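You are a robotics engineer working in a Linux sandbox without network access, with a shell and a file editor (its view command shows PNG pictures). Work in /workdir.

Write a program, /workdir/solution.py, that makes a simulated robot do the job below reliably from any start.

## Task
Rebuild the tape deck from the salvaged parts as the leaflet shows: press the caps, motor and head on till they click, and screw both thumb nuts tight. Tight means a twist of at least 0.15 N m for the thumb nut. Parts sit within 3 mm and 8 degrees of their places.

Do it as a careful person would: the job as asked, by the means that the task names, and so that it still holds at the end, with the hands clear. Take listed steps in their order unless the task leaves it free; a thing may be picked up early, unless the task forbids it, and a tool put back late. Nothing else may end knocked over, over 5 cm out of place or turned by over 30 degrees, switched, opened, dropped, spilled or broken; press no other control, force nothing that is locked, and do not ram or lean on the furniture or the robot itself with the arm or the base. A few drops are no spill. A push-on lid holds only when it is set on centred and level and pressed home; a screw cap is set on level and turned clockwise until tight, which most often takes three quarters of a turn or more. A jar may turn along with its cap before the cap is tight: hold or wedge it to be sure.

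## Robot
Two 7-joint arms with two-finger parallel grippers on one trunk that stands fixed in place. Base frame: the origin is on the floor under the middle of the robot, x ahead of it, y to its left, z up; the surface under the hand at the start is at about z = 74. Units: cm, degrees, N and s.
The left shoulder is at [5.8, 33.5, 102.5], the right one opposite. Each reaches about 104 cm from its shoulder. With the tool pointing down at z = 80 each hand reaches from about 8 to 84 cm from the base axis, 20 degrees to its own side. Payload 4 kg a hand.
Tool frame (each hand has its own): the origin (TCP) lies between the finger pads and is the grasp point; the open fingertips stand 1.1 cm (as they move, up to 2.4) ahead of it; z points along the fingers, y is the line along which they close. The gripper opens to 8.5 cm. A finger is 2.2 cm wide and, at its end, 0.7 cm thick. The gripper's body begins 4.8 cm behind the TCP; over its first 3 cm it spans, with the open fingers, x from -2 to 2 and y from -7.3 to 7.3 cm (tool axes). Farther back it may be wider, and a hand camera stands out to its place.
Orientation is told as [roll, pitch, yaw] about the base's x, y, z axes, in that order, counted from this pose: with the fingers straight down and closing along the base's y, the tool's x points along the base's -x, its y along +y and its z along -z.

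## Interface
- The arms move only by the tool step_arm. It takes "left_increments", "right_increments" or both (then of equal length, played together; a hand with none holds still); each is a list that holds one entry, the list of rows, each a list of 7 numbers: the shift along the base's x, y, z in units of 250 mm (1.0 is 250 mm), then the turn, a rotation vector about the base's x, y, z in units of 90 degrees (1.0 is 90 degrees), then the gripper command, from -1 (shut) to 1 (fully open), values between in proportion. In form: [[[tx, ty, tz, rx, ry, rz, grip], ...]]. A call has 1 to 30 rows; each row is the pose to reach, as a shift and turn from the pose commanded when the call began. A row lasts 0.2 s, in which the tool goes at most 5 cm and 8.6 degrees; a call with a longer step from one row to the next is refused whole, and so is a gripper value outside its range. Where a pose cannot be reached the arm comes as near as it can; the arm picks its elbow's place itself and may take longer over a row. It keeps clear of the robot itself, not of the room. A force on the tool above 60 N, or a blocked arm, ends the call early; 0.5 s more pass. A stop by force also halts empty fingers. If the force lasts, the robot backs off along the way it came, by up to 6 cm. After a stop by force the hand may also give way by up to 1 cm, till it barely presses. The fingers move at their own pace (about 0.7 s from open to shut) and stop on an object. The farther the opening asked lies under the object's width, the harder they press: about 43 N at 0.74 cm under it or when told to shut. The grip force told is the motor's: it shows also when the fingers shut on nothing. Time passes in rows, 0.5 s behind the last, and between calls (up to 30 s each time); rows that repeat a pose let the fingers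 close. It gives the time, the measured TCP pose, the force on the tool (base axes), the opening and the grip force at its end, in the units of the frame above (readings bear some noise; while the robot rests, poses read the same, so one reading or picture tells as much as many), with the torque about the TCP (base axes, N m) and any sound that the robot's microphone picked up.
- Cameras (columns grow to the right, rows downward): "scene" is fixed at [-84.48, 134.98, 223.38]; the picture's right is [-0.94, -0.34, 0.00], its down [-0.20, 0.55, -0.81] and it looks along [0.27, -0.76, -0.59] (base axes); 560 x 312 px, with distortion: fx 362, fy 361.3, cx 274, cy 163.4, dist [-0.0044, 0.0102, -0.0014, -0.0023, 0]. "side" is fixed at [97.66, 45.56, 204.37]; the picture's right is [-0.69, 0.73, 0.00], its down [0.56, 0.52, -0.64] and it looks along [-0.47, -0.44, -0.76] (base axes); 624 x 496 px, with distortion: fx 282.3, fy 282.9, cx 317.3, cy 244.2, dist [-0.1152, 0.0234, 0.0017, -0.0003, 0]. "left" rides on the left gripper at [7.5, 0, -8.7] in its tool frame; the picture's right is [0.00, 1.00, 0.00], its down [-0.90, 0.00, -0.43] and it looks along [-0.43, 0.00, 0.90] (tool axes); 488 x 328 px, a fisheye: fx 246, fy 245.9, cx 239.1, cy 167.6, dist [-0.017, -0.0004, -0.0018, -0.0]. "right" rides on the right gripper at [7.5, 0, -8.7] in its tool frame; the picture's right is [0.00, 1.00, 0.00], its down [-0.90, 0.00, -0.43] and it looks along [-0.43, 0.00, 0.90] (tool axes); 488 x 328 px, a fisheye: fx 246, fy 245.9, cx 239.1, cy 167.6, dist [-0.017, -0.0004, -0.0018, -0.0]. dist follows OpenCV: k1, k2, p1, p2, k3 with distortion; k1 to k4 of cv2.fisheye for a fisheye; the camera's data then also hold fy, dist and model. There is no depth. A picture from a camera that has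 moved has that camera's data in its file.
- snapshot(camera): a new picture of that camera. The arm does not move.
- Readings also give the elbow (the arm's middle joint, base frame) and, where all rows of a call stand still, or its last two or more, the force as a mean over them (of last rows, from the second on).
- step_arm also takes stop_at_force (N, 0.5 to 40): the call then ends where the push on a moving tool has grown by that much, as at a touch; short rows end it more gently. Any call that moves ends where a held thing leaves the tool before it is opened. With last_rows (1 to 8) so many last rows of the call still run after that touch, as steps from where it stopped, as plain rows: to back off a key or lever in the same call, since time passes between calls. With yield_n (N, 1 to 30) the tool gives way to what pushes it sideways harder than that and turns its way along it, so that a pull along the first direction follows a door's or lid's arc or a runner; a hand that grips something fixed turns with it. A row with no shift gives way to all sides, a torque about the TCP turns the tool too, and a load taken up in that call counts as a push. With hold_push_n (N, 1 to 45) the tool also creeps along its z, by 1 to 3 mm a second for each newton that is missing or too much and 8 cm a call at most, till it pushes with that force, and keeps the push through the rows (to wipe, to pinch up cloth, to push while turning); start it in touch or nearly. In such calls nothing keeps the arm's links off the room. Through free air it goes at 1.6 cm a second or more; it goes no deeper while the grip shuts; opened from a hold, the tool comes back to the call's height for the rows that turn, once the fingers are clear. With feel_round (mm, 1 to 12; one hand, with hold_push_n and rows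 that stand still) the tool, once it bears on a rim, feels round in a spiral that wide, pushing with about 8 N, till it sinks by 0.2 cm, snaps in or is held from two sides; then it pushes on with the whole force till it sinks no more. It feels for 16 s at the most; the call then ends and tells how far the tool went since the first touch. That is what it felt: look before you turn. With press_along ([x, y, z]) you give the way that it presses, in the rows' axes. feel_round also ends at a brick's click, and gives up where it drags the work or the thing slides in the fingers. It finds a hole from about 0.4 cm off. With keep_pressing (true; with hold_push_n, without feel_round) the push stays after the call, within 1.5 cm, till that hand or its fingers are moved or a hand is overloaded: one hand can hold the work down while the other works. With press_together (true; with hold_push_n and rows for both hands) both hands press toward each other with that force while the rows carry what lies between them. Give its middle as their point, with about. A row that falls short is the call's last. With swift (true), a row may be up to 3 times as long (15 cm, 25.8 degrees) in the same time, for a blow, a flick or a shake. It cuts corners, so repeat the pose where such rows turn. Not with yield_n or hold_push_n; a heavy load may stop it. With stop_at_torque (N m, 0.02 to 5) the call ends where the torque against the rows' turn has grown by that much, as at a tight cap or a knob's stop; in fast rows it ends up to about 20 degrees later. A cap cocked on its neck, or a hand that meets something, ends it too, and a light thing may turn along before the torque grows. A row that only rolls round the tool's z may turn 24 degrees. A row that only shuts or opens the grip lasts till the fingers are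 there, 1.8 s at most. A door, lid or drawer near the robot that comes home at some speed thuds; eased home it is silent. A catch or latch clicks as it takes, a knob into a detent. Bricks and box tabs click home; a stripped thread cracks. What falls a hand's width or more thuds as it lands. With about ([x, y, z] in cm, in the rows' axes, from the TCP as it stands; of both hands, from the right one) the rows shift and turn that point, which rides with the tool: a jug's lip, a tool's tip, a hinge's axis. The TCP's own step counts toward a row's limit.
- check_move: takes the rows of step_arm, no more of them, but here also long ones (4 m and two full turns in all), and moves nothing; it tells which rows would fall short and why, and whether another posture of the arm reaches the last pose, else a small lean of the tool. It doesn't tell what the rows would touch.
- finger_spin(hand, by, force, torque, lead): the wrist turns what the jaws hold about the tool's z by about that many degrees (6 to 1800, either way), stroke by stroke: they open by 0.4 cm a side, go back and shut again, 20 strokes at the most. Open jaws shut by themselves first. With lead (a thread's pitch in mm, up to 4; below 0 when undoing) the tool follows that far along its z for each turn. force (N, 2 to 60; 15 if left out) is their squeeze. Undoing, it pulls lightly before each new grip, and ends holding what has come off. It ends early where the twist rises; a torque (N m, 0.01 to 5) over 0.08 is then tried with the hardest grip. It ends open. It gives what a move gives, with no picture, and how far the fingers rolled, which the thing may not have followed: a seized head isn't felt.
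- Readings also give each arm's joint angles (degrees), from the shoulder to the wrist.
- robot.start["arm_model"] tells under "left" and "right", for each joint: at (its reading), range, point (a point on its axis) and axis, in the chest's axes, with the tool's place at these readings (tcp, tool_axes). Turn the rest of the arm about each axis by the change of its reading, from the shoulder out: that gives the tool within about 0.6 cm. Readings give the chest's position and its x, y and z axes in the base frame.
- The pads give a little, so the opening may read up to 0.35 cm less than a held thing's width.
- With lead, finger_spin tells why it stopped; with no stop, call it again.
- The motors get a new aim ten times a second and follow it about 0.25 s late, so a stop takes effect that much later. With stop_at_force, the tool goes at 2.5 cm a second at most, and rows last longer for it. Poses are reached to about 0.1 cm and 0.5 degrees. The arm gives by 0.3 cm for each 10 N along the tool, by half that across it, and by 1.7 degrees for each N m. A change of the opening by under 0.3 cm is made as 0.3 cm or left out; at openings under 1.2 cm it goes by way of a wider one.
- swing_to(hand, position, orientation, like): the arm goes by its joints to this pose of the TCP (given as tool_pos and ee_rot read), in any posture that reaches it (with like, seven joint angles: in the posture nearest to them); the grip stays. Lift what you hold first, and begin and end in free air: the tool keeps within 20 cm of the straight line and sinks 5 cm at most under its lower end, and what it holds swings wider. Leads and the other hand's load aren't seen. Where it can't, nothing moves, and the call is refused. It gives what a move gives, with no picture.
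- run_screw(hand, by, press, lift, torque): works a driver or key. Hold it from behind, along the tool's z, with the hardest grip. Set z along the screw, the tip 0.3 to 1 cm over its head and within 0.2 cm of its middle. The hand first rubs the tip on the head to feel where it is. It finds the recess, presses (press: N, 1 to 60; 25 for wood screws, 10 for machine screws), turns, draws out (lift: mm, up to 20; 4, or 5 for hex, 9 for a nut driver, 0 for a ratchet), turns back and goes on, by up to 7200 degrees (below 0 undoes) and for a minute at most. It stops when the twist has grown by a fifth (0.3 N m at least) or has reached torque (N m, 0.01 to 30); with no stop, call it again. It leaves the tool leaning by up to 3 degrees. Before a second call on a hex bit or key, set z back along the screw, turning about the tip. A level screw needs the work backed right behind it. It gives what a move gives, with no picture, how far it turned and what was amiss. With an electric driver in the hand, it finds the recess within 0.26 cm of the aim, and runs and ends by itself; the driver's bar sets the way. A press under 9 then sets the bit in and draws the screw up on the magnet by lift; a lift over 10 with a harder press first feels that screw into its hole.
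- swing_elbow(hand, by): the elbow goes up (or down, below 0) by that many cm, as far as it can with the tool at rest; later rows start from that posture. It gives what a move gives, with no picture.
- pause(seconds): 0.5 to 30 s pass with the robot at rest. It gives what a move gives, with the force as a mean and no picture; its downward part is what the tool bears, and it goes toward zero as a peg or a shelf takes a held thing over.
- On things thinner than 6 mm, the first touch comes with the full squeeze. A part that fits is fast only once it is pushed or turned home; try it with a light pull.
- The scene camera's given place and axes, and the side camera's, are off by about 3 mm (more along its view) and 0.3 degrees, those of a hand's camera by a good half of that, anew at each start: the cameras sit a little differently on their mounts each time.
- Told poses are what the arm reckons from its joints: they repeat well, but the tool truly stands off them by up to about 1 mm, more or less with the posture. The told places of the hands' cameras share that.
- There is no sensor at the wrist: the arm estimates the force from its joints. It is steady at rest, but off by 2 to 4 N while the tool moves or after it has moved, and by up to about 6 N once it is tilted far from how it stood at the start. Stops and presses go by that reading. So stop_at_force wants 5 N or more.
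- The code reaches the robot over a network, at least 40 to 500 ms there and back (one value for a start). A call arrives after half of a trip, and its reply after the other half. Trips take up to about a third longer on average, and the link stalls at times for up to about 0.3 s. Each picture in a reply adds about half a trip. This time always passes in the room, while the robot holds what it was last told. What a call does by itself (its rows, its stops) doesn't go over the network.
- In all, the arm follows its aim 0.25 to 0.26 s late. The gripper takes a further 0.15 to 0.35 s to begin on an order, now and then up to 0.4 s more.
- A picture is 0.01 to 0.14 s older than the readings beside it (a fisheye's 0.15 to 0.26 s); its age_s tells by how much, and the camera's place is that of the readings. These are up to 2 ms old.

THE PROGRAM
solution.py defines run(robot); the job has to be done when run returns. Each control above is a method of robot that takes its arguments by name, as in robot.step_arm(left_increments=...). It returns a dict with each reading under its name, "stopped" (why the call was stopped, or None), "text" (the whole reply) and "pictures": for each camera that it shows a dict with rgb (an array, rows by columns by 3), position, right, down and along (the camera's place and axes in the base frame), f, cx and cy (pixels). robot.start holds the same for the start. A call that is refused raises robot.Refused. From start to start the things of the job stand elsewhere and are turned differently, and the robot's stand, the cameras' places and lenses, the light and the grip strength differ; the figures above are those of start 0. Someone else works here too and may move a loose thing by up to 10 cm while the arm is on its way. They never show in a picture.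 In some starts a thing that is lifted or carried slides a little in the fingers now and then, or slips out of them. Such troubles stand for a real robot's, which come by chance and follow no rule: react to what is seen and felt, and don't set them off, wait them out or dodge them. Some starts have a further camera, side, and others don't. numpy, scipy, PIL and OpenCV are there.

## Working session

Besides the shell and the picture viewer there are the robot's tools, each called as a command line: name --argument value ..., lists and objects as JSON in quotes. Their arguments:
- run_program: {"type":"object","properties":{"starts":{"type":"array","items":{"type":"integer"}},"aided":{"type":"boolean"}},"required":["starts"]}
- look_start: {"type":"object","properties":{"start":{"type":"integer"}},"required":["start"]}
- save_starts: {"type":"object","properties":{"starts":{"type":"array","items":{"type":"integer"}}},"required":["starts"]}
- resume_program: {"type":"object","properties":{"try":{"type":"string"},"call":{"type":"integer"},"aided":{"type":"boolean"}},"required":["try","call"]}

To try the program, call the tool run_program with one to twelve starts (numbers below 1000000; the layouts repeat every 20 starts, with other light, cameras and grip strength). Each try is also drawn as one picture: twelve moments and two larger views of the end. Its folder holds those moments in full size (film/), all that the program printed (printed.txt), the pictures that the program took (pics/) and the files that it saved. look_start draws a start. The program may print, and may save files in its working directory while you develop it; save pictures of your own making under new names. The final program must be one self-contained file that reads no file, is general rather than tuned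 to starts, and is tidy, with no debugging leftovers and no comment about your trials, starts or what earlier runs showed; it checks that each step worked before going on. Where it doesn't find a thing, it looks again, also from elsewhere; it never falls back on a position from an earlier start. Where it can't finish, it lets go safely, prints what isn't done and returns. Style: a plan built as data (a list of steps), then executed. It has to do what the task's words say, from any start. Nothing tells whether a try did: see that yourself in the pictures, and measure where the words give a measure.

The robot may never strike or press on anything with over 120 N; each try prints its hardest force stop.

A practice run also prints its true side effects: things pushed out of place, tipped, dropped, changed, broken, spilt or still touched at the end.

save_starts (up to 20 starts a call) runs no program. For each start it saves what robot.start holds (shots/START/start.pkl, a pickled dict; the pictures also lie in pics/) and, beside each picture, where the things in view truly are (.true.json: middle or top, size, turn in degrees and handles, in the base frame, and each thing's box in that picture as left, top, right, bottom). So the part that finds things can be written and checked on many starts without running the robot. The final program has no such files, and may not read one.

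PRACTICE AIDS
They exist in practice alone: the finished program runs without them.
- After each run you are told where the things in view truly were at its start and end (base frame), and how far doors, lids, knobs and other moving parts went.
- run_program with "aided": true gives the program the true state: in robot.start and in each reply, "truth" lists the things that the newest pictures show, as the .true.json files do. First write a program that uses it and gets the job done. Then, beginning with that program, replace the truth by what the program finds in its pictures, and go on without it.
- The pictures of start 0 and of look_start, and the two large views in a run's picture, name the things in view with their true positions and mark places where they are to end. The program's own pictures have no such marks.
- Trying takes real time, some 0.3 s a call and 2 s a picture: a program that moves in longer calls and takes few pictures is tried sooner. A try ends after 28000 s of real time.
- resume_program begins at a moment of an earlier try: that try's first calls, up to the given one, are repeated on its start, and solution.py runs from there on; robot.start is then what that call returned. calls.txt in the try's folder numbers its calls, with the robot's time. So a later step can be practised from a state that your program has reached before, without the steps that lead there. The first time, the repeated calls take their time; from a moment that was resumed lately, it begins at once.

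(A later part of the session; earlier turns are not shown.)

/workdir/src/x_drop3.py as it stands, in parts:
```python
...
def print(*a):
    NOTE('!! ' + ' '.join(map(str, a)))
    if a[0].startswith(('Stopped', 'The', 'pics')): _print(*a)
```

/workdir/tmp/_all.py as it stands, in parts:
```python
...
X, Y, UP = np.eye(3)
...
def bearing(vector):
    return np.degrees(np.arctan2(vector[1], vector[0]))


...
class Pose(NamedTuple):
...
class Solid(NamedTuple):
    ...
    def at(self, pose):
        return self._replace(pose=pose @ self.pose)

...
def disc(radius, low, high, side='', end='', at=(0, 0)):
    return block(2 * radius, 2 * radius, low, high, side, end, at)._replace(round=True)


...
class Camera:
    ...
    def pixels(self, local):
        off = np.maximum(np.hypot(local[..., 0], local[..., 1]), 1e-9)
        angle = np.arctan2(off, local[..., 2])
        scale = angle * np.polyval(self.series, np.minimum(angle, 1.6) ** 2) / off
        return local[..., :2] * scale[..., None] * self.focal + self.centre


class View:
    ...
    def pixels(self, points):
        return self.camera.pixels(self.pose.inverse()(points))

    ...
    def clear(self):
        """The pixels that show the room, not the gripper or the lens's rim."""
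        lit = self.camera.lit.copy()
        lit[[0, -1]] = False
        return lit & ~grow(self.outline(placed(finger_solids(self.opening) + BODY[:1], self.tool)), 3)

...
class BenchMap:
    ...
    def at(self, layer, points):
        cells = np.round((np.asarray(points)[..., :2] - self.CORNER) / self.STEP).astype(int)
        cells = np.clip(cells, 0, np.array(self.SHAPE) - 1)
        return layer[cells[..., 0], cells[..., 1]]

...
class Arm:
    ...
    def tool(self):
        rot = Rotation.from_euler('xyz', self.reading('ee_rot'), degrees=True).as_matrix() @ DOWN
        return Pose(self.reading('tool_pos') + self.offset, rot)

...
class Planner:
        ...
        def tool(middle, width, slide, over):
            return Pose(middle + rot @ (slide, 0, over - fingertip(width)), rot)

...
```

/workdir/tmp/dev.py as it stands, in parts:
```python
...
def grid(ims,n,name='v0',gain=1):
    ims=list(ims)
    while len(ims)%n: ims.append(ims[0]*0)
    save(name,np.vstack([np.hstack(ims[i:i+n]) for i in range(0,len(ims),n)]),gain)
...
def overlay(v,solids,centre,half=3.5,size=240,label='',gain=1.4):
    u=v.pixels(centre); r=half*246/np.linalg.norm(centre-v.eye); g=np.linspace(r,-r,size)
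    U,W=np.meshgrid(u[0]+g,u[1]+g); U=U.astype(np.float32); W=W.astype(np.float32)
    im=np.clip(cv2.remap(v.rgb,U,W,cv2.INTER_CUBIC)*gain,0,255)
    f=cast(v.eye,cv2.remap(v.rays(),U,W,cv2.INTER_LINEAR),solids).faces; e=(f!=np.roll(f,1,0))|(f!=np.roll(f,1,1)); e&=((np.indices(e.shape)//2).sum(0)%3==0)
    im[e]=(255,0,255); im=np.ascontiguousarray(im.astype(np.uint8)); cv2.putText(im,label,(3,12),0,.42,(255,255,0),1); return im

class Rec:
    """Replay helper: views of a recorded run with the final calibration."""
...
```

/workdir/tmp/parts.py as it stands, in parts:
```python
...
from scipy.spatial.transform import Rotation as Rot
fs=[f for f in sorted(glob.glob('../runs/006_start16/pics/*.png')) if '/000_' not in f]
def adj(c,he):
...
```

run_program --starts '[136,137,138,139,140,141,142,143,146,150,152,155]'

```text
start 136: the program ran to its end; ended at 1581 s after 621 calls; force stops 0; side effects: none; picture: runs/032_start136/film.png
truly, at the start (base frame, cm): reel table middle [55.4, 27.1, 75.1], turned 171.0 degrees; idler gear middle [43.1, 39.4, 75.0], turned -92.0 degrees; guide roller middle [33.1, -7.2, 75.2], turned -47.0 degrees; reel table middle [36.9, 19.8, 75.1], turned -82.0 degrees; idler gear middle [66.0, 12.5, 75.0], turned -149.0 degrees; guide roller middle [47.9, -30.6, 75.2], turned 158.0 degrees; cam gear middle [51.4, 35.6, 75.0], turned 39.0 degrees; capstan flywheel middle [61.1, -41.6, 75.1], turned 124.0 degrees; pinch roller middle [53.5, -17.6, 75.0], turned -49.0 degrees; lower drum middle [43.9, -23.5, 74.9], turned -108.0 degrees; upper drum middle [35.6, 1.1, 74.8], turned -23.0 degrees; cross brace middle [62.5, 29.0, 75.8], turned -90.0 degrees; loading motor middle [33.9, 12.6, 75.2], turned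 85.0 degrees; audio head middle [67.5, -5.0, 74.8], turned 96.0 degrees; drum cap middle [37.3, -15.9, 74.7], turned 133.0 degrees; reel cap middle [47.9, 27.1, 74.6], turned -170.0 degrees
truly, at the end (base frame, cm): reel table middle [48.0, 6.2, 77.7], turned 170.0 degrees; idler gear middle [48.0, -1.8, 77.6], turned -92.0 degrees; guide roller middle [53.8, -4.7, 77.8], turned -47.0 degrees; reel table middle [48.1, -6.2, 77.7], turned -82.0 degrees; idler gear middle [48.1, 1.8, 77.6], turned -150.0 degrees; guide roller middle [53.8, 5.8, 77.8], turned 158.0 degrees; cam gear middle [57.4, 9.5, 77.6], turned 40.0 degrees; capstan flywheel middle [57.7, -10.0, 77.7], turned 154.0 degrees; pinch roller middle [52.5, -9.8, 77.6], turned 26.0 degrees; lower drum middle [56.5, 0.5, 77.5], turned -123.0 degrees; upper drum middle [56.4, 0.6, 79.2], turned -23.0 degrees; cross brace middle [48.0, 0.1, 81.0], turned -90.0 degrees; loading motor middle [52.0, 10.5, 78.4], turned -144.0 degrees; audio head middle [58.2, -4.8, 77.9], turned -90.0 degrees; drum cap middle [56.4, 0.5, 80.8], turned 133.0 degrees; reel cap middle [48.0, 6.2, 79.5], turned -169.0 degrees
idler gear: it is not where it was
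The tape deck is rebuilt.

start 137: the program ran to its end; ended at 1620 s after 657 calls; force stops 0; side effects: none; picture: runs/032_start137/film.png
truly, at the start (base frame, cm): reel table middle [47.6, 30.8, 75.1], turned -93.0 degrees; idler gear middle [47.5, 19.4, 75.0], turned 172.0 degrees; guide roller middle [37.4, -24.1, 75.2], turned -129.0 degrees; reel table middle [37.0, 13.1, 75.1], turned 125.0 degrees; idler gear middle [55.6, 33.3, 75.0], turned -152.0 degrees; guide roller middle [57.8, -43.9, 75.2], turned -21.0 degrees; cam gear middle [53.8, 21.5, 75.0], turned -3.0 degrees; capstan flywheel middle [36.9, -16.6, 75.1], turned -180.0 degrees; pinch roller middle [43.9, -38.8, 75.0], turned 69.0 degrees; lower drum middle [64.8, -24.7, 74.9], turned 8.0 degrees; upper drum middle [37.5, -32.3, 74.8], turned 65.0 degrees; cross brace middle [62.5, 24.0, 75.8], turned -90.0 degrees; loading motor middle [66.5, 3.8, 75.2], turned -93.0 degrees; audio head middle [48.5, -25.8, 74.8], turned -126.0 degrees; drum cap middle [33.2, -45.7, 74.7], turned -56.0 degrees; reel cap middle [37.9, -1.3, 74.6], turned -34.0 degrees
truly, at the end (base frame, cm): reel table middle [48.0, -11.2, 77.7], turned -93.0 degrees; idler gear middle [48.0, -3.2, 77.6], turned 172.0 degrees; guide roller middle [53.8, 0.8, 77.8], turned -128.0 degrees; reel table middle [48.0, 1.2, 77.7], turned 125.0 degrees; idler gear middle [48.0, -6.8, 77.6], turned -153.0 degrees; guide roller middle [53.8, -9.8, 77.8], turned -22.0 degrees; cam gear middle [57.4, 4.5, 77.6], turned -2.0 degrees; capstan flywheel middle [57.6, -15.0, 77.7], turned -180.0 degrees; lower drum middle [56.4, -4.5, 77.5], turned 8.0 degrees; upper drum middle [56.4, -4.5, 79.2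], turned 61.0 degrees; cross brace middle [48.0, -5.0, 81.0], turned -90.0 degrees; loading motor middle [52.0, 5.5, 78.4], turned 171.0 degrees; audio head middle [58.2, -9.8, 77.9], turned 90.0 degrees; drum cap middle [56.4, -4.5, 80.8], turned -56.0 degrees; thumb nut middle [48.0, 6.8, 82.1], turned 52.0 degrees
The tape deck is rebuilt.

start 138: the program ran to its end; ended at 1689 s after 699 calls; force stops 0; side effects: none; picture: runs/032_start138/film.png
truly, at the start (base frame, cm): reel table middle [30.7, 10.0, 75.1], turned -31.0 degrees; idler gear middle [40.9, 25.0, 75.0], turned -51.0 degrees; guide roller middle [43.8, -26.7, 75.2], turned 171.0 degrees; reel table middle [29.1, 27.5, 75.1], turned -158.0 degrees; idler gear middle [47.8, 14.5, 75.0], turned 53.0 degrees; guide roller middle [48.0, -56.3, 75.2], turned 142.0 degrees; cam gear middle [51.0, 31.7, 75.0], turned 50.0 degrees; capstan flywheel middle [59.1, -34.7, 75.1], turned -98.0 degrees; pinch roller middle [50.8, -26.6, 75.0], turned -74.0 degrees; lower drum middle [31.0, -0.1, 74.9], turned -179.0 degrees; upper drum middle [59.0, -23.4, 74.8], turned -37.0 degrees; cross brace middle [57.5, 24.0, 75.8], turned -90.0 degrees; loading motor middle [39.8, 18.9, 75.2], turned 156.0 degrees; audio head middle [36.2, -24.5, 74.8], turned -179.0 degrees; drum cap middle [52.2, -40.9, 74.7], turned -111.0 degrees; reel cap middle [62.1, -4.6, 74.6], turned -62.0 degrees
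truly, at the end (base frame, cm): reel table middle [43.1, 1.2, 77.7], turned -60.0 degrees; idler gear middle [43.0, -6.8, 77.6], turned -51.0 degrees; guide roller middle [48.8, 0.8, 77.8], turned 170.0 degrees; reel table middle [43.1, -11.2, 77.7], turned -174.0 degrees; idler gear middle [43.1, -3.2, 77.6], turned 53.0 degrees; guide roller middle [48.8, -9.7, 77.8], turned 142.0 degrees; cam gear middle [52.4, 4.5, 77.6], turned 35.0 degrees; capstan flywheel middle [52.7, -15.0, 77.7], turned -84.0 degrees; pinch roller middle [47.5, -14.8, 77.6], turned -131.0 degrees; lower drum middle [51.4, -4.4, 77.5], turned -164.0 degrees; upper drum middle [51.4, -4.5, 79.2], turned -32.0 degrees; cross brace middle [43.0, -5.0, 81.0], turned -90.0 degrees; loading motor middle [47.0, 5.5, 78.4], turned -95.0 degrees; audio head middle [53.2, -9.8, 77.9], turned -90.0 degrees; drum cap middle [51.4, -4.5, 80.8], turned -111.0 degrees; reel cap middle [43.0, 1.2, 79.5], turned -90.0 degrees
The tape deck is rebuilt.

start 139: the program ran to its end; ended at 1624 s after 665 calls; force stops 0; side effects: none; picture: runs/032_start139/film.png
truly, at the start (base frame, cm): reel table middle [34.9, 4.2, 75.1], turned 45.0 degrees; idler gear middle [49.7, 27.7, 75.0], turned -159.0 degrees; guide roller middle [51.7, -28.6, 75.2], turned -178.0 degrees; reel table middle [37.5, 32.6, 75.1], turned 108.0 degrees; idler gear middle [55.8, 31.7, 75.0], turned -160.0 degrees; guide roller middle [42.4, -52.5, 75.2], turned -17.0 degrees; cam gear middle [50.4, 20.4, 75.0], turned 81.0 degrees; capstan flywheel middle [40.9, -27.7, 75.1], turned 57.0 degrees; pinch roller middle [58.9, -22.1, 75.0], turned 153.0 degrees; lower drum middle [39.2, -41.3, 74.9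], turned 51.0 degrees; upper drum middle [33.6, -14.6, 74.8], turned -95.0 degrees; cross brace middle [62.5, 24.0, 75.8], turned -90.0 degrees; loading motor middle [34.9, -5.4, 75.2], turned -145.0 degrees; audio head middle [69.6, -29.8, 74.8], turned 173.0 degrees; drum cap middle [51.3, -23.7, 74.7], turned -145.0 degrees; reel cap middle [54.5, 13.6, 74.6], turned 123.0 degrees
truly, at the end (base frame, cm): reel table middle [48.0, -11.2, 77.7], turned 46.0 degrees; idler gear middle [48.0, -3.2, 77.6], turned -157.0 degrees; guide roller middle [53.8, 0.8, 77.8], turned -179.0 degrees; reel table middle [48.0, 1.2, 77.7], turned 112.0 degrees; idler gear middle [48.1, -6.8, 77.6], turned -159.0 degrees; guide roller middle [53.8, -9.7, 77.8], turned -16.0 degrees; cam gear middle [57.5, 4.5, 77.6], turned 80.0 degrees; capstan flywheel middle [57.7, -15.0, 77.7], turned 27.0 degrees; lower drum middle [56.4, -4.5, 77.5], turned 20.0 degrees; upper drum middle [56.4, -4.5, 79.2], turned -95.0 degrees; cross brace middle [48.0, -4.9, 81.0], turned -90.0 degrees; loading motor middle [52.0, 5.5, 78.4], turned 27.0 degrees; audio head middle [58.2, -9.8, 77.9], turned 91.0 degrees; drum cap middle [56.4, -4.5, 80.8], turned -145.0 degrees; thumb nut middle [48.0, 6.8, 82.1], turned 57.0 degrees
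idler gear: the fingers did not close on it
idler gear: it is not where it was
The tape deck is rebuilt.

start 140: the program ran to its end; ended at 1741 s after 693 calls; force stops 0; side effects: none; picture: runs/032_start140/film.png
truly, at the start (base frame, cm): reel table middle [75.7, 16.1, 75.1], turned -100.0 degrees; idler gear middle [46.5, 18.4, 75.0], turned -99.0 degrees; guide roller middle [46.6, -16.9, 75.2], turned 2.0 degrees; reel table middle [55.0, 45.6, 75.1], turned 100.0 degrees; idler gear middle [51.7, 33.3, 75.0], turned 48.0 degrees; guide roller middle [44.1, -26.2, 75.2], turned 83.0 degrees; cam gear middle [53.1, 24.2, 75.0], turned 92.0 degrees; capstan flywheel middle [59.0, -27.8, 75.1], turned -60.0 degrees; pinch roller middle [56.9, -37.9, 75.0], turned -31.0 degrees; lower drum middle [48.4, 0.5, 74.9], turned 86.0 degrees; upper drum middle [75.8, -21.1, 74.8], turned -11.0 degrees; cross brace middle [72.5, 34.0, 75.8], turned -90.0 degrees; loading motor middle [66.7, 40.2, 75.2], turned 113.0 degrees; audio head middle [44.6, -8.7, 74.8], turned -3.0 degrees; drum cap middle [48.4, 10.3, 74.7], turned -37.0 degrees; reel cap middle [45.9, 48.2, 74.6], turned -59.0 degrees
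truly, at the end (base frame, cm): reel table middle [58.1, -1.2, 77.7], turned -128.0 degrees; idler gear middle [58.0, 6.8, 77.6], turned -100.0 degrees; guide roller middle [63.8, 10.8, 77.8], turned 2.0 degrees; reel table middle [58.0, 11.2, 77.7], turned 101.0 degrees; idler gear middle [58.0, 3.2, 77.6], turned 49.0 degrees; guide roller middle [63.8, 0.3, 77.8], turned 83.0 degrees; cam gear middle [67.4, 14.5, 77.6], turned 96.0 degrees; capstan flywheel middle [67.7, -5.0, 77.7], turned -45.0 degrees; pinch roller middle [62.5, -4.7, 77.6], turned -88.0 degrees; lower drum middle [66.4, 5.5, 77.5], turned 145.0 degrees; upper drum middle [66.5, 5.5, 79.2], turned 1.0 degrees; cross brace middle [58.1, 5.0, 81.0], turned -90.0 degrees; loading motor middle [62.0, 15.5, 78.4], turned -146.0 degrees; audio head middle [68.2, 0.2, 77.9], turned -90.0 degrees; drum cap middle [66.4, 5.5, 80.8], turned -37.0 degrees; thumb nut middle [58.0, 16.8, 82.1], turned -102.0 degrees
The tape deck is rebuilt.

start 141: the program ran to its end; ended at 1612 s after 692 calls; force stops 0; side effects: none; picture: runs/032_start141/film.png
truly, at the start (base frame, cm): reel table middle [35.0, 34.8, 75.1], turned 100.0 degrees; idler gear middle [60.9, 16.7, 75.0], turned -94.0 degrees; guide roller middle [31.5, 10.5, 75.2], turned 155.0 degrees; reel table middle [45.1, 31.1, 75.1], turned 108.0 degrees; idler gear middle [65.1, 33.8, 75.0], turned 101.0 degrees; guide roller middle [31.5, -41.0, 75.2], turned 61.0 degrees; cam gear middle [42.4, 41.0, 75.0], turned -18.0 degrees; capstan flywheel middle [43.2, -34.2, 75.1], turned 5.0 degrees; pinch roller middle [55.8, -15.3, 75.0], turned -15.0 degrees; lower drum middle [44.2, -17.3, 74.9], turned -154.0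 degrees; upper drum middle [59.1, -22.7, 74.8], turned -40.0 degrees; cross brace middle [57.5, 34.0, 75.8], turned -90.0 degrees; loading motor middle [36.3, 49.5, 75.2], turned 49.0 degrees; audio head middle [32.8, -22.3, 74.8], turned -155.0 degrees; drum cap middle [61.9, -13.3, 74.7], turned -75.0 degrees; reel cap middle [27.5, 27.0, 74.6], turned 66.0 degrees
truly, at the end (base frame, cm): reel table middle [43.0, -1.2, 77.7], turned 84.0 degrees; idler gear middle [43.0, 6.8, 77.6], turned -94.0 degrees; guide roller middle [48.8, 10.8, 77.8], turned 156.0 degrees; reel table middle [43.0, 11.2, 77.7], turned 114.0 degrees; idler gear middle [43.0, 3.2, 77.6], turned 102.0 degrees; guide roller middle [48.8, 0.2, 77.8], turned 63.0 degrees; cam gear middle [52.4, 14.5, 77.6], turned -21.0 degrees; capstan flywheel middle [52.6, -5.0, 77.7], turned 49.0 degrees; pinch roller middle [47.5, -4.8, 77.6], turned 60.0 degrees; lower drum middle [51.5, 5.5, 77.5], turned 175.0 degrees; upper drum middle [51.4, 5.5, 79.2], turned -45.0 degrees; cross brace middle [43.1, 4.9, 81.0], turned -90.0 degrees; loading motor middle [47.0, 15.5, 78.4], turned 33.0 degrees; audio head middle [53.2, 0.2, 77.9], turned 0.0 degrees; drum cap middle [51.4, 5.5, 80.8], turned -75.0 degrees; reel cap middle [43.0, 11.2, 79.5], turned 68.0 degrees
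The tape deck is rebuilt.

start 142: the program ran to its end; ended at 1691 s after 734 calls; force stops 0; side effects: none; picture: runs/032_start142/film.png
truly, at the start (base frame, cm): reel table middle [34.8, -3.9, 75.1], turned 174.0 degrees; idler gear middle [48.7, 12.9, 75.0], turned -82.0 degrees; guide roller middle [49.6, -28.6, 75.2], turned -122.0 degrees; reel table middle [41.0, 30.6, 75.1], turned -140.0 degrees; idler gear middle [43.4, 17.6, 75.0], turned -86.0 degrees; guide roller middle [54.9, -53.0, 75.2], turned -169.0 degrees; cam gear middle [56.2, 22.7, 75.0], turned -18.0 degrees; capstan flywheel middle [38.9, -30.3, 75.1], turned 152.0 degrees; pinch roller middle [63.0, -50.9, 75.0], turned -149.0 degrees; lower drum middle [50.9, -38.1, 74.9], turned 9.0 degrees; upper drum middle [64.5, -37.6, 74.8], turned -139.0 degrees; cross brace middle [62.5, 19.0, 75.8], turned -90.0 degrees; loading motor middle [81.3, 15.0, 75.2], turned 80.0 degrees; audio head middle [38.5, -54.5, 74.8], turned 170.0 degrees; drum cap middle [66.2, -15.9, 74.7], turned 150.0 degrees; reel cap middle [50.6, 7.0, 74.6], turned -47.0 degrees
truly, at the end (base frame, cm): reel table middle [48.1, -3.8, 77.7], turned 174.0 degrees; idler gear middle [48.1, -8.2, 77.6], turned -81.0 degrees; guide roller middle [53.8, -4.2, 77.8], turned -121.0 degrees; reel table middle [48.0, -16.2, 77.7], turned -141.0 degrees; idler gear middle [48.0, -11.8, 77.6], turned -85.0 degrees; guide roller middle [53.8, -14.8, 77.8], turned -7.0 degrees; cam gear middle [57.4, -0.5, 77.6], turned -22.0 degrees; capstan flywheel middle [57.6, -20.0, 77.7], turned 167.0 degrees; pinch roller middle [52.5, -19.7, 77.6], turned -91.0 degrees; lower drum middle [56.4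, -9.5, 77.5], turned 12.0 degrees; upper drum middle [56.4, -9.5, 79.2], turned -135.0 degrees; cross brace middle [48.1, -10.0, 81.0], turned -90.0 degrees; loading motor middle [52.0, 0.5, 78.4], turned 107.0 degrees; audio head middle [58.2, -14.8, 77.9], turned 88.0 degrees; drum cap middle [56.4, -9.5, 80.8], turned 151.0 degrees; reel cap middle [48.0, -3.8, 79.5], turned -47.0 degrees
guide roller: it slipped out of the fingers
guide roller: it slipped out of the fingers
The tape deck is rebuilt.

start 143: the program ran to its end; ended at 1548 s after 676 calls; force stops 0; side effects: none; picture: runs/032_start143/film.png
truly, at the start (base frame, cm): reel table middle [35.1, 32.6, 75.1], turned -32.0 degrees; idler gear middle [31.9, -3.9, 75.0], turned -109.0 degrees; guide roller middle [35.6, -17.1, 75.2], turned -93.0 degrees; reel table middle [44.8, 30.9, 75.1], turned -69.0 degrees; idler gear middle [40.9, 46.0, 75.0], turned 174.0 degrees; guide roller middle [34.5, -13.1, 75.2], turned 68.0 degrees; cam gear middle [32.3, 43.0, 75.0], turned -29.0 degrees; capstan flywheel middle [30.4, -39.0, 75.1], turned 58.0 degrees; pinch roller middle [41.7, -13.1, 75.0], turned -105.0 degrees; lower drum middle [55.2, -17.2, 74.9], turned -162.0 degrees; upper drum middle [66.3, -21.2, 74.8], turned 73.0 degrees; cross brace middle [57.5, 34.0, 75.8], turned -90.0 degrees; loading motor middle [52.9, 48.6, 75.2], turned -64.0 degrees; audio head middle [30.8, 4.1, 74.8], turned -44.0 degrees; drum cap middle [57.7, -30.4, 74.7], turned -12.0 degrees; reel cap middle [60.5, 5.5, 74.6], turned 61.0 degrees
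truly, at the end (base frame, cm): reel table middle [43.0, -1.2, 77.7], turned -50.0 degrees; idler gear middle [43.0, 6.8, 77.6], turned -111.0 degrees; guide roller middle [48.8, 0.2, 77.8], turned -93.0 degrees; reel table middle [43.0, 11.2, 77.7], turned -68.0 degrees; idler gear middle [43.0, 3.2, 77.6], turned 174.0 degrees; guide roller middle [48.8, 10.8, 77.8], turned 68.0 degrees; cam gear middle [52.4, 14.5, 77.6], turned -26.0 degrees; capstan flywheel middle [52.7, -5.0, 77.7], turned 29.0 degrees; lower drum middle [51.4, 5.5, 77.5], turned -148.0 degrees; upper drum middle [51.5, 5.5, 79.2], turned 73.0 degrees; cross brace middle [43.1, 4.9, 81.0], turned -90.0 degrees; loading motor middle [47.0, 15.5, 78.4], turned 122.0 degrees; audio head middle [53.2, 0.2, 77.9], turned -90.0 degrees; drum cap middle [51.4, 5.5, 80.8], turned -12.0 degrees; thumb nut middle [43.0, -6.8, 82.1], turned -8.0 degrees
The tape deck is rebuilt.

start 146: the program ran to its end; ended at 1871 s after 744 calls; force stops 0; side effects: none; picture: runs/032_start146/film.png
truly, at the start (base frame, cm): reel table middle [42.6, 17.3, 75.1], turned 30.0 degrees; idler gear middle [90.9, 23.5, 75.0], turned -81.0 degrees; guide roller middle [79.9, -7.4, 75.2], turned 121.0 degrees; reel table middle [57.3, 27.8, 75.1], turned -121.0 degrees; idler gear middle [77.1, 17.4, 75.0], turned -10.0 degrees; guide roller middle [66.9, -28.7, 75.2], turned -120.0 degrees; cam gear middle [60.2, 39.8, 75.0], turned -162.0 degrees; capstan flywheel middle [48.5, -18.3, 75.1], turned -86.0 degrees; pinch roller middle [74.2, -35.5, 75.0], turned 114.0 degrees; lower drum middle [67.3, -21.9, 74.9], turned -14.0 degrees; upper drum middle [44.5, -5.5, 74.8], turned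 -173.0 degrees; cross brace middle [72.5, 29.0, 75.8], turned -90.0 degrees; loading motor middle [79.2, 9.4, 75.2], turned 80.0 degrees; audio head middle [63.6, -16.0, 74.8], turned -172.0 degrees; drum cap middle [43.1, 10.5, 74.7], turned 16.0 degrees; reel cap middle [48.8, 29.7, 74.6], turned 39.0 degrees
truly, at the end (base frame, cm): reel table middle [58.0, 6.2, 77.7], turned 30.0 degrees; idler gear middle [58.0, -1.8, 77.6], turned -111.0 degrees; guide roller middle [63.8, -4.8, 77.8], turned 107.0 degrees; reel table middle [58.0, -6.2, 77.7], turned -122.0 degrees; idler gear middle [58.0, 1.8, 77.6], turned -11.0 degrees; guide roller middle [63.8, 5.9, 77.8], turned -112.0 degrees; cam gear middle [67.4, 9.5, 77.6], turned -161.0 degrees; capstan flywheel middle [67.7, -10.0, 77.7], turned -83.0 degrees; pinch roller middle [62.4, -9.8, 77.6], turned 52.0 degrees; lower drum middle [66.5, 0.5, 77.5], turned -29.0 degrees; upper drum middle [66.4, 0.6, 79.2], turned -172.0 degrees; cross brace middle [58.1, 0.0, 81.0], turned -90.0 degrees; loading motor middle [62.0, 10.5, 78.4], turned 26.0 degrees; audio head middle [68.2, -4.8, 77.9], turned -90.0 degrees; drum cap middle [66.4, 0.5, 80.8], turned 16.0 degrees; thumb nut middle [58.0, -11.8, 82.1], turned 111.0 degrees
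flywheel: stopped in row 5 (right hand): the held thing left the tool; the commanded pose is now the measured one
right hand: it slipped out of the fingers
The tape deck is rebuilt.

start 150: the program ran to its end; ended at 1787 s after 751 calls; force stops 0; side effects: none; picture: runs/032_start150/film.png
truly, at the start (base frame, cm): reel table middle [40.8, 7.2, 75.1], turned 121.0 degrees; idler gear middle [48.5, 1.9, 75.0], turned 122.0 degrees; guide roller middle [50.3, 16.4, 75.2], turned -29.0 degrees; reel table middle [45.8, 23.3, 75.1], turned 141.0 degrees; idler gear middle [84.5, 31.7, 75.0], turned 56.0 degrees; guide roller middle [47.1, -24.8, 75.2], turned 13.0 degrees; cam gear middle [44.4, 41.8, 75.0], turned 82.0 degrees; capstan flywheel middle [46.6, -11.2, 75.1], turned 66.0 degrees; pinch roller middle [57.0, -46.7, 75.0], turned 2.0 degrees; lower drum middle [73.8, -16.2, 74.9], turned -164.0 degrees; upper drum middle [66.5, -28.5, 74.8], turned -94.0 degrees; cross brace middle [72.5, 34.0, 75.8], turned -90.0 degrees; loading motor middle [60.6, 38.1, 75.2], turned -27.0 degrees; audio head middle [76.5, -30.8, 74.8], turned 31.0 degrees; drum cap middle [45.9, -3.3, 74.7], turned -13.0 degrees; reel cap middle [55.5, 41.0, 74.6], turned -43.0 degrees
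truly, at the end (base frame, cm): reel table middle [58.1, -1.2, 77.7], turned 121.0 degrees; idler gear middle [58.1, 6.8, 77.6], turned 121.0 degrees; guide roller middle [63.8, 10.8, 77.8], turned -42.0 degrees; reel table middle [58.0, 11.2, 77.7], turned 142.0 degrees; idler gear middle [58.0, 3.2, 77.6], turned -2.0 degrees; guide roller middle [63.8, 0.2, 77.8], turned 13.0 degrees; cam gear middle [67.4, 14.5, 77.6], turned 83.0 degrees; capstan flywheel middle [67.6, -5.0, 77.7], turned 51.0 degrees; pinch roller middle [62.5, -4.8, 77.6], turned -58.0 degrees; lower drum middle [66.4, 5.5, 77.5], turned -105.0 degrees; upper drum middle [66.4, 5.5, 79.2], turned -65.0 degrees; cross brace middle [58.0, 4.9, 81.0], turned -90.0 degrees; loading motor middle [62.0, 15.5, 78.4], turned 126.0 degrees; audio head middle [68.2, 0.2, 77.9], turned -90.0 degrees; drum cap middle [66.4, 5.5, 80.8], turned -13.0 degrees; reel cap middle [58.0, 11.2, 79.5], turned -43.0 degrees
reel cap: the fingers did not close on it
reel cap: it is not where it was
The tape deck is rebuilt.

start 152: the program ran to its end; ended at 1713 s after 701 calls; force stops 0; side effects: none; picture: runs/032_start152/film.png
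truly, at the start (base frame, cm): reel table middle [45.1, 28.5, 75.1], turned -22.0 degrees; idler gear middle [44.8, 4.8, 75.0], turned 180.0 degrees; guide roller middle [47.4, 12.2, 75.2], turned 31.0 degrees; reel table middle [53.5, 30.6, 75.1], turned -82.0 degrees; idler gear middle [52.9, 43.4, 75.0], turned 74.0 degrees; guide roller middle [53.9, -16.3, 75.2], turned 17.0 degrees; cam gear middle [44.5, 19.9, 75.0], turned 83.0 degrees; capstan flywheel middle [77.0, -37.2, 75.1], turned -48.0 degrees; pinch roller middle [44.3, -34.9, 75.0], turned -27.0 degrees; lower drum middle [55.5, -22.5, 74.9], turned -13.0 degrees; upper drum middle [64.6, -17.4, 74.8], turned 106.0 degrees; cross brace middle [72.5, 34.0, 75.8], turned -90.0 degrees; loading motor middle [76.6, 2.1, 75.2], turned -76.0 degrees; audio head middle [43.2, -8.6, 74.8], turned 20.0 degrees; drum cap middle [54.9, -39.7, 74.7], turned 10.0 degrees; reel cap middle [65.9, 27.9, 74.6], turned -152.0 degrees
truly, at the end (base frame, cm): reel table middle [58.0, -1.2, 77.7], turned -22.0 degrees; idler gear middle [58.1, 6.8, 77.6], turned 179.0 degrees; guide roller middle [63.8, 10.7, 77.8], turned 31.0 degrees; reel table middle [58.0, 11.2, 77.7], turned -81.0 degrees; idler gear middle [58.1, 3.2, 77.6], turned 73.0 degrees; guide roller middle [63.8, 0.2, 77.8], turned 18.0 degrees; cam gear middle [67.4, 14.5, 77.6], turned 83.0 degrees; capstan flywheel middle [67.6, -5.0, 77.7], turned -16.0 degrees; pinch roller middle [62.5, -4.8, 77.6], turned 35.0 degrees; lower drum middle [66.4, 5.5, 77.5], turned 45.0 degrees; upper drum middle [66.5, 5.5, 79.2], turned 120.0 degrees; cross brace middle [58.0, 5.0, 81.0], turned -90.0 degrees; loading motor middle [62.0, 15.5, 78.4],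 turned 113.0 degrees; audio head middle [68.2, 0.2, 77.9], turned 91.0 degrees; drum cap middle [66.4, 5.5, 80.8], turned 10.0 degrees; reel cap middle [58.0, 11.2, 79.5], turned -153.0 degrees
The tape deck is rebuilt.

start 155: the program ran to its end; ended at 1928 s after 758 calls; force stops 0; side effects: none; picture: runs/032_start155/film.png
truly, at the start (base frame, cm): reel table middle [43.6, 19.6, 75.1], turned -161.0 degrees; idler gear middle [78.5, 16.8, 75.0], turned 44.0 degrees; guide roller middle [63.4, -49.3, 75.2], turned 157.0 degrees; reel table middle [33.3, 18.5, 75.1], turned -87.0 degrees; idler gear middle [53.3, 17.5, 75.0], turned -108.0 degrees; guide roller middle [63.8, -26.2, 75.2], turned 166.0 degrees; cam gear middle [39.3, 32.3, 75.0], turned 99.0 degrees; capstan flywheel middle [44.4, -38.9, 75.1], turned -39.0 degrees; pinch roller middle [45.6, -24.2, 75.0], turned 45.0 degrees; lower drum middle [58.9, -37.1, 74.9], turned 135.0 degrees; upper drum middle [34.6, -56.0, 74.8], turned 78.0 degrees; cross brace middle [62.5, 24.0, 75.8], turned -90.0 degrees; loading motor middle [64.0, -0.7, 75.2], turned 33.0 degrees; audio head middle [36.2, -40.4, 74.8], turned -151.0 degrees; drum cap middle [35.7, -14.5, 74.7], turned -76.0 degrees; reel cap middle [39.0, -5.7, 74.6], turned 6.0 degrees
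truly, at the end (base frame, cm): reel table middle [48.0, 1.2, 77.7], turned -160.0 degrees; idler gear middle [48.0, -6.8, 77.6], turned 52.0 degrees; guide roller middle [53.8, -9.7, 77.8], turned 155.0 degrees; reel table middle [48.0, -11.2, 77.7], turned -117.0 degrees; idler gear middle [48.1, -3.2, 77.6], turned -110.0 degrees; guide roller middle [53.8, 0.9, 77.8], turned 166.0 degrees; cam gear middle [57.5, 4.5, 77.6], turned 99.0 degrees; capstan flywheel middle [57.7, -15.0, 77.7], turned -11.0 degrees; pinch roller middle [52.5, -14.7, 77.6], turned 105.0 degrees; lower drum middle [56.4, -4.5, 77.5], turned 135.0 degrees; upper drum middle [56.4, -4.5, 79.2], turned 75.0 degrees; cross brace middle [48.0, -5.0, 81.0], turned -90.0 degrees; loading motor middle [52.0, 5.5, 78.4], turned 63.0 degrees; audio head middle [58.2, -9.8, 77.9], turned 90.0 degrees; drum cap middle [56.4, -4.5, 80.8], turned -76.0 degrees; reel cap middle [48.0, 1.2, 79.5], turned 6.0 degrees
idler gear: it slipped out of the fingers
reel table: the fingers did not close on it
reel table: it is not where it was
cross brace: it slipped out of the fingers
The tape deck is rebuilt.
```

```bash
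cd /workdir; cmp solution.py runs/032_start136/solution.py && echo "solution.py is the program that ran"; ls runs/032_start141/film | tail -3; ls runs/032_start141/pics | tail -4; tail -12 runs/032_start141/calls.txt | cut -c1-220; for d in runs/032_*; do echo "$d snaps $(grep -c -i 'snap\b\|click' $d/calls.txt) tight $(grep -c 'torque asked' $d/calls.txt)"; done
```

```text
solution.py is the program that ran
09_1083s.png
10_1356s.png
11_1612s.png
725_left.json
725_left.png
729_left.json
729_left.png
681 1471.6 s finger_spin
682 1531.3 s finger_spin
683 1594.3 s finger_spin
684 1595.7 s step_arm
685 1596.9 s step_arm
686 1598.5 s step_arm
687 1599.5 s step_arm
688 1602.7 s step_arm
689 1603.7 s step_arm
690 1605.7 s step_arm
691 1611.3 s swing_to
692 1612.3 s step_arm
runs/032_start136 snaps 0 tight 0
runs/032_start137 snaps 0 tight 0
runs/032_start138 snaps 0 tight 0
runs/032_start139 snaps 0 tight 0
runs/032_start140 snaps 0 tight 0
runs/032_start141 snaps 0 tight 0
runs/032_start142 snaps 0 tight 0
runs/032_start143 snaps 0 tight 0
runs/032_start146 snaps 0 tight 0
runs/032_start150 snaps 0 tight 0
runs/032_start152 snaps 0 tight 0
runs/032_start155 snaps 0 tight 0
```

```bash
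cd /workdir/tmp; python3 - <<'E'
import cv2,glob,numpy as np
ims=[]
for d in sorted(glob.glob('../runs/032_*')):
    f=sorted(glob.glob(d+'/pics/*.png'),key=lambda p:int(p.split('/')[-1].split('_')[0]))
    row=[cv2.imread(f[-1]),cv2.imread(sorted(glob.glob(d+'/film/*.png'))[-1])]
    a=cv2.resize(row[0],(366,246)); cv2.putText(a,d[-3:],(3,14),0,.5,(0,255,255),1); ims.append(np.clip(a*1.25,0,255).astype(np.uint8))
cv2.imwrite('v0.png',np.vstack([np.hstack(ims[i:i+4]) for i in (0,4,8)])); print(row[1].shape)
E
```

```text
(400, 640, 3)
```

View /workdir/tmp/v0.png

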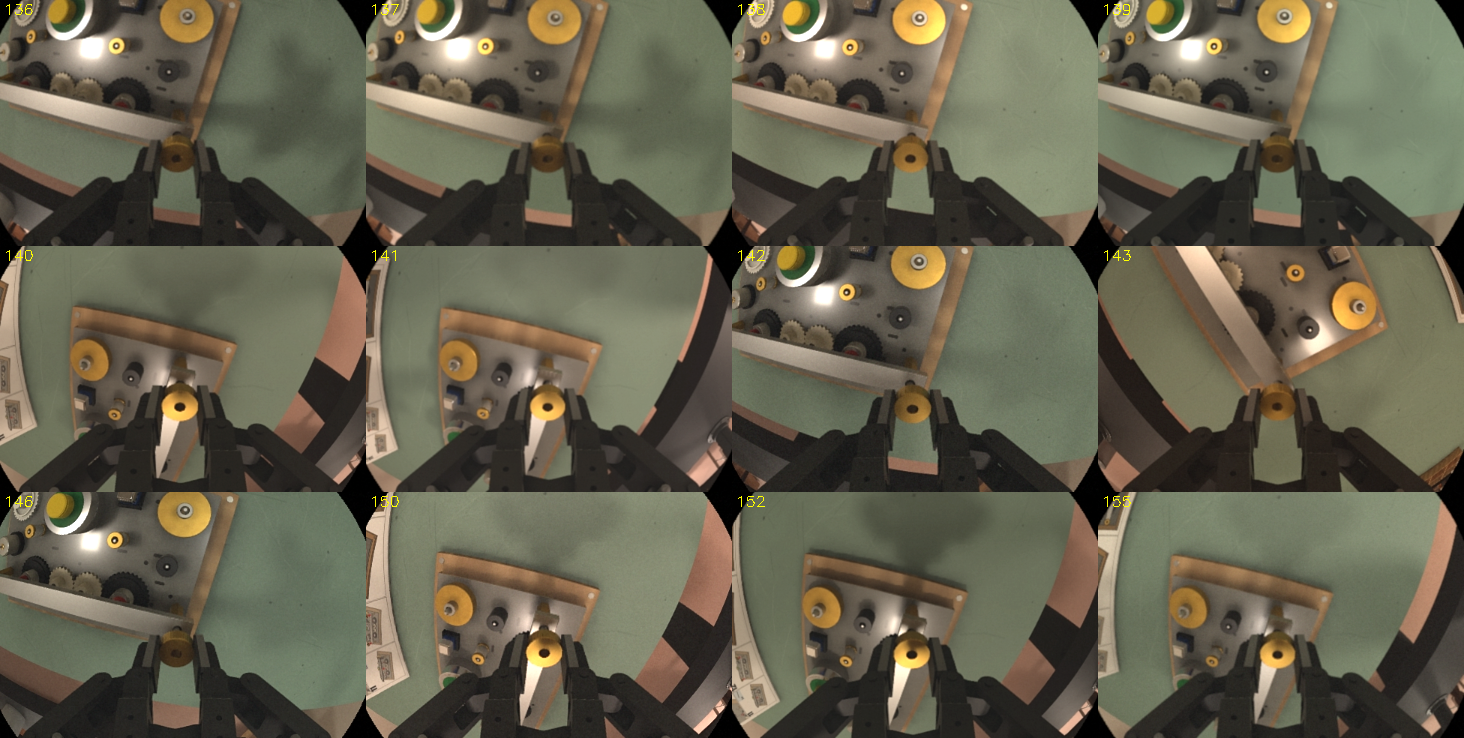

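```bash
cd /workdir/tmp; python3 - <<'E'
from dev import *
import glob
ims=[]
for run in ('031_start124','031_start130','031_start135'):
    r=Rec(run); seat=r.deck([6.2,-4.8,1.6]); n0=[x['n'] for x in r.R['notes'] if x['kind']=='audio head'][-1]; got={}
    for n,v in sorted(r.views.items()):
        if n>n0:
            u=v.pixels(seat); d=np.linalg.norm(v.eye-seat); b=round(bearing(v.eye-seat)/90)%4
            if 30<u[0]<458 and 30<u[1]<230 and v.clear[int(u[1]),int(u[0])] and d<got.get(b,(26,))[0]: got[b]=(d,v)
    for b,(d,v) in sorted(got.items()): ims.append(overlay(v,[disc(.01,0,.01).at(Pose(seat))],seat,2.6,180,f'{run[-3:]} from {b*90}',1.5))
    for x in [x for x in r.R['notes'] if x['kind']=='audio head'][-2:-1]:
        v=r.views[x['n']]; c=(v.tool@Pose(*x['seen']))(UP*1.3); ims.append(overlay(v,[disc(.01,0,.01).at(Pose(c))],c,2.6,180,'held',1.5))
grid(ims[:16],8,'v1')
F=[cv2.imread(sorted(glob.glob(d+'/film/*.png'))[-1]) for d in sorted(glob.glob('../runs/032_*'))]
F=[cv2.resize(f[150:350,40:280],(240,200)) for f in F]
a=cv2.imread('v1.png'); b=np.vstack([np.hstack(F[:6]),np.hstack(F[6:])])
cv2.imwrite('v0.png',np.vstack([a,np.clip(b*1.4,0,255).astype(np.uint8)]))
E
```

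```text
(no output)
```

View /workdir/tmp/v0.png

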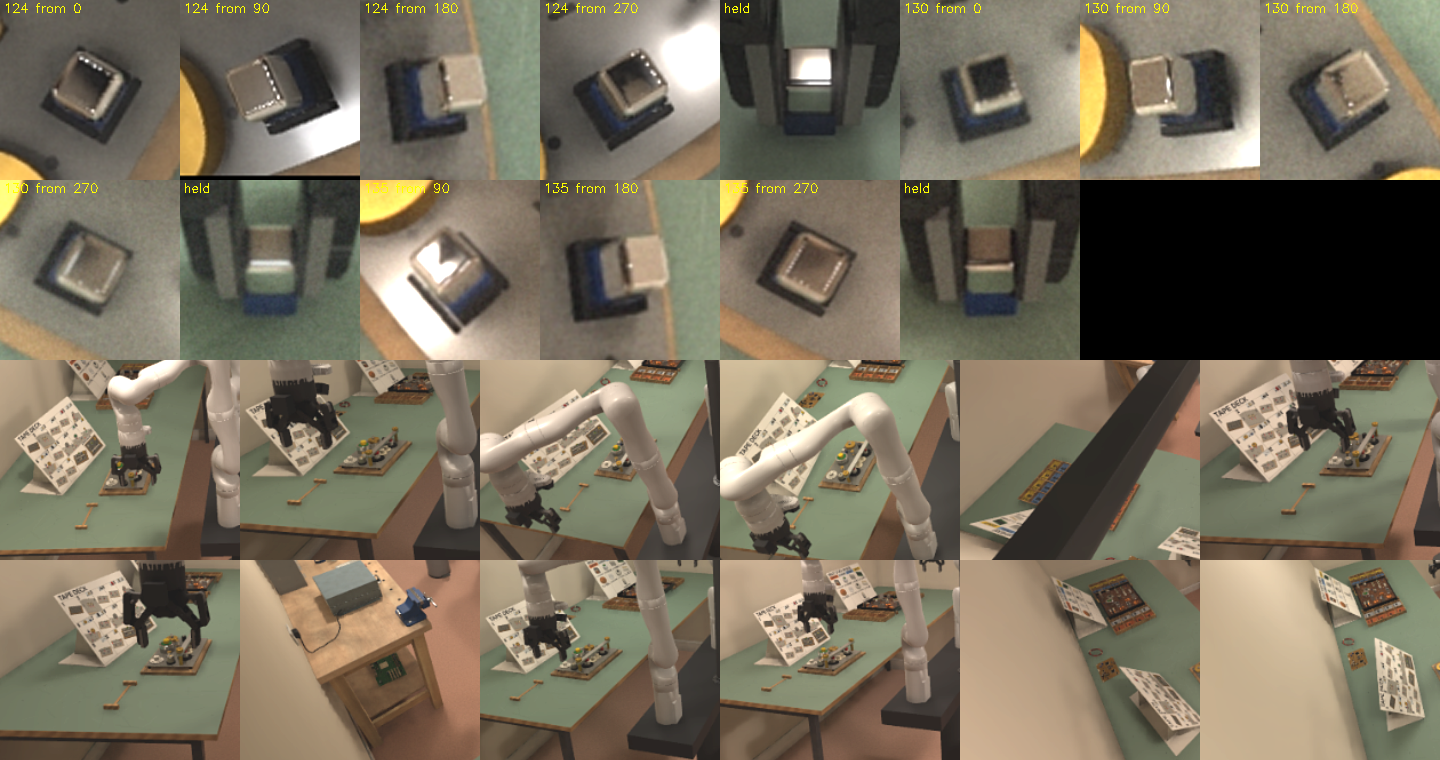

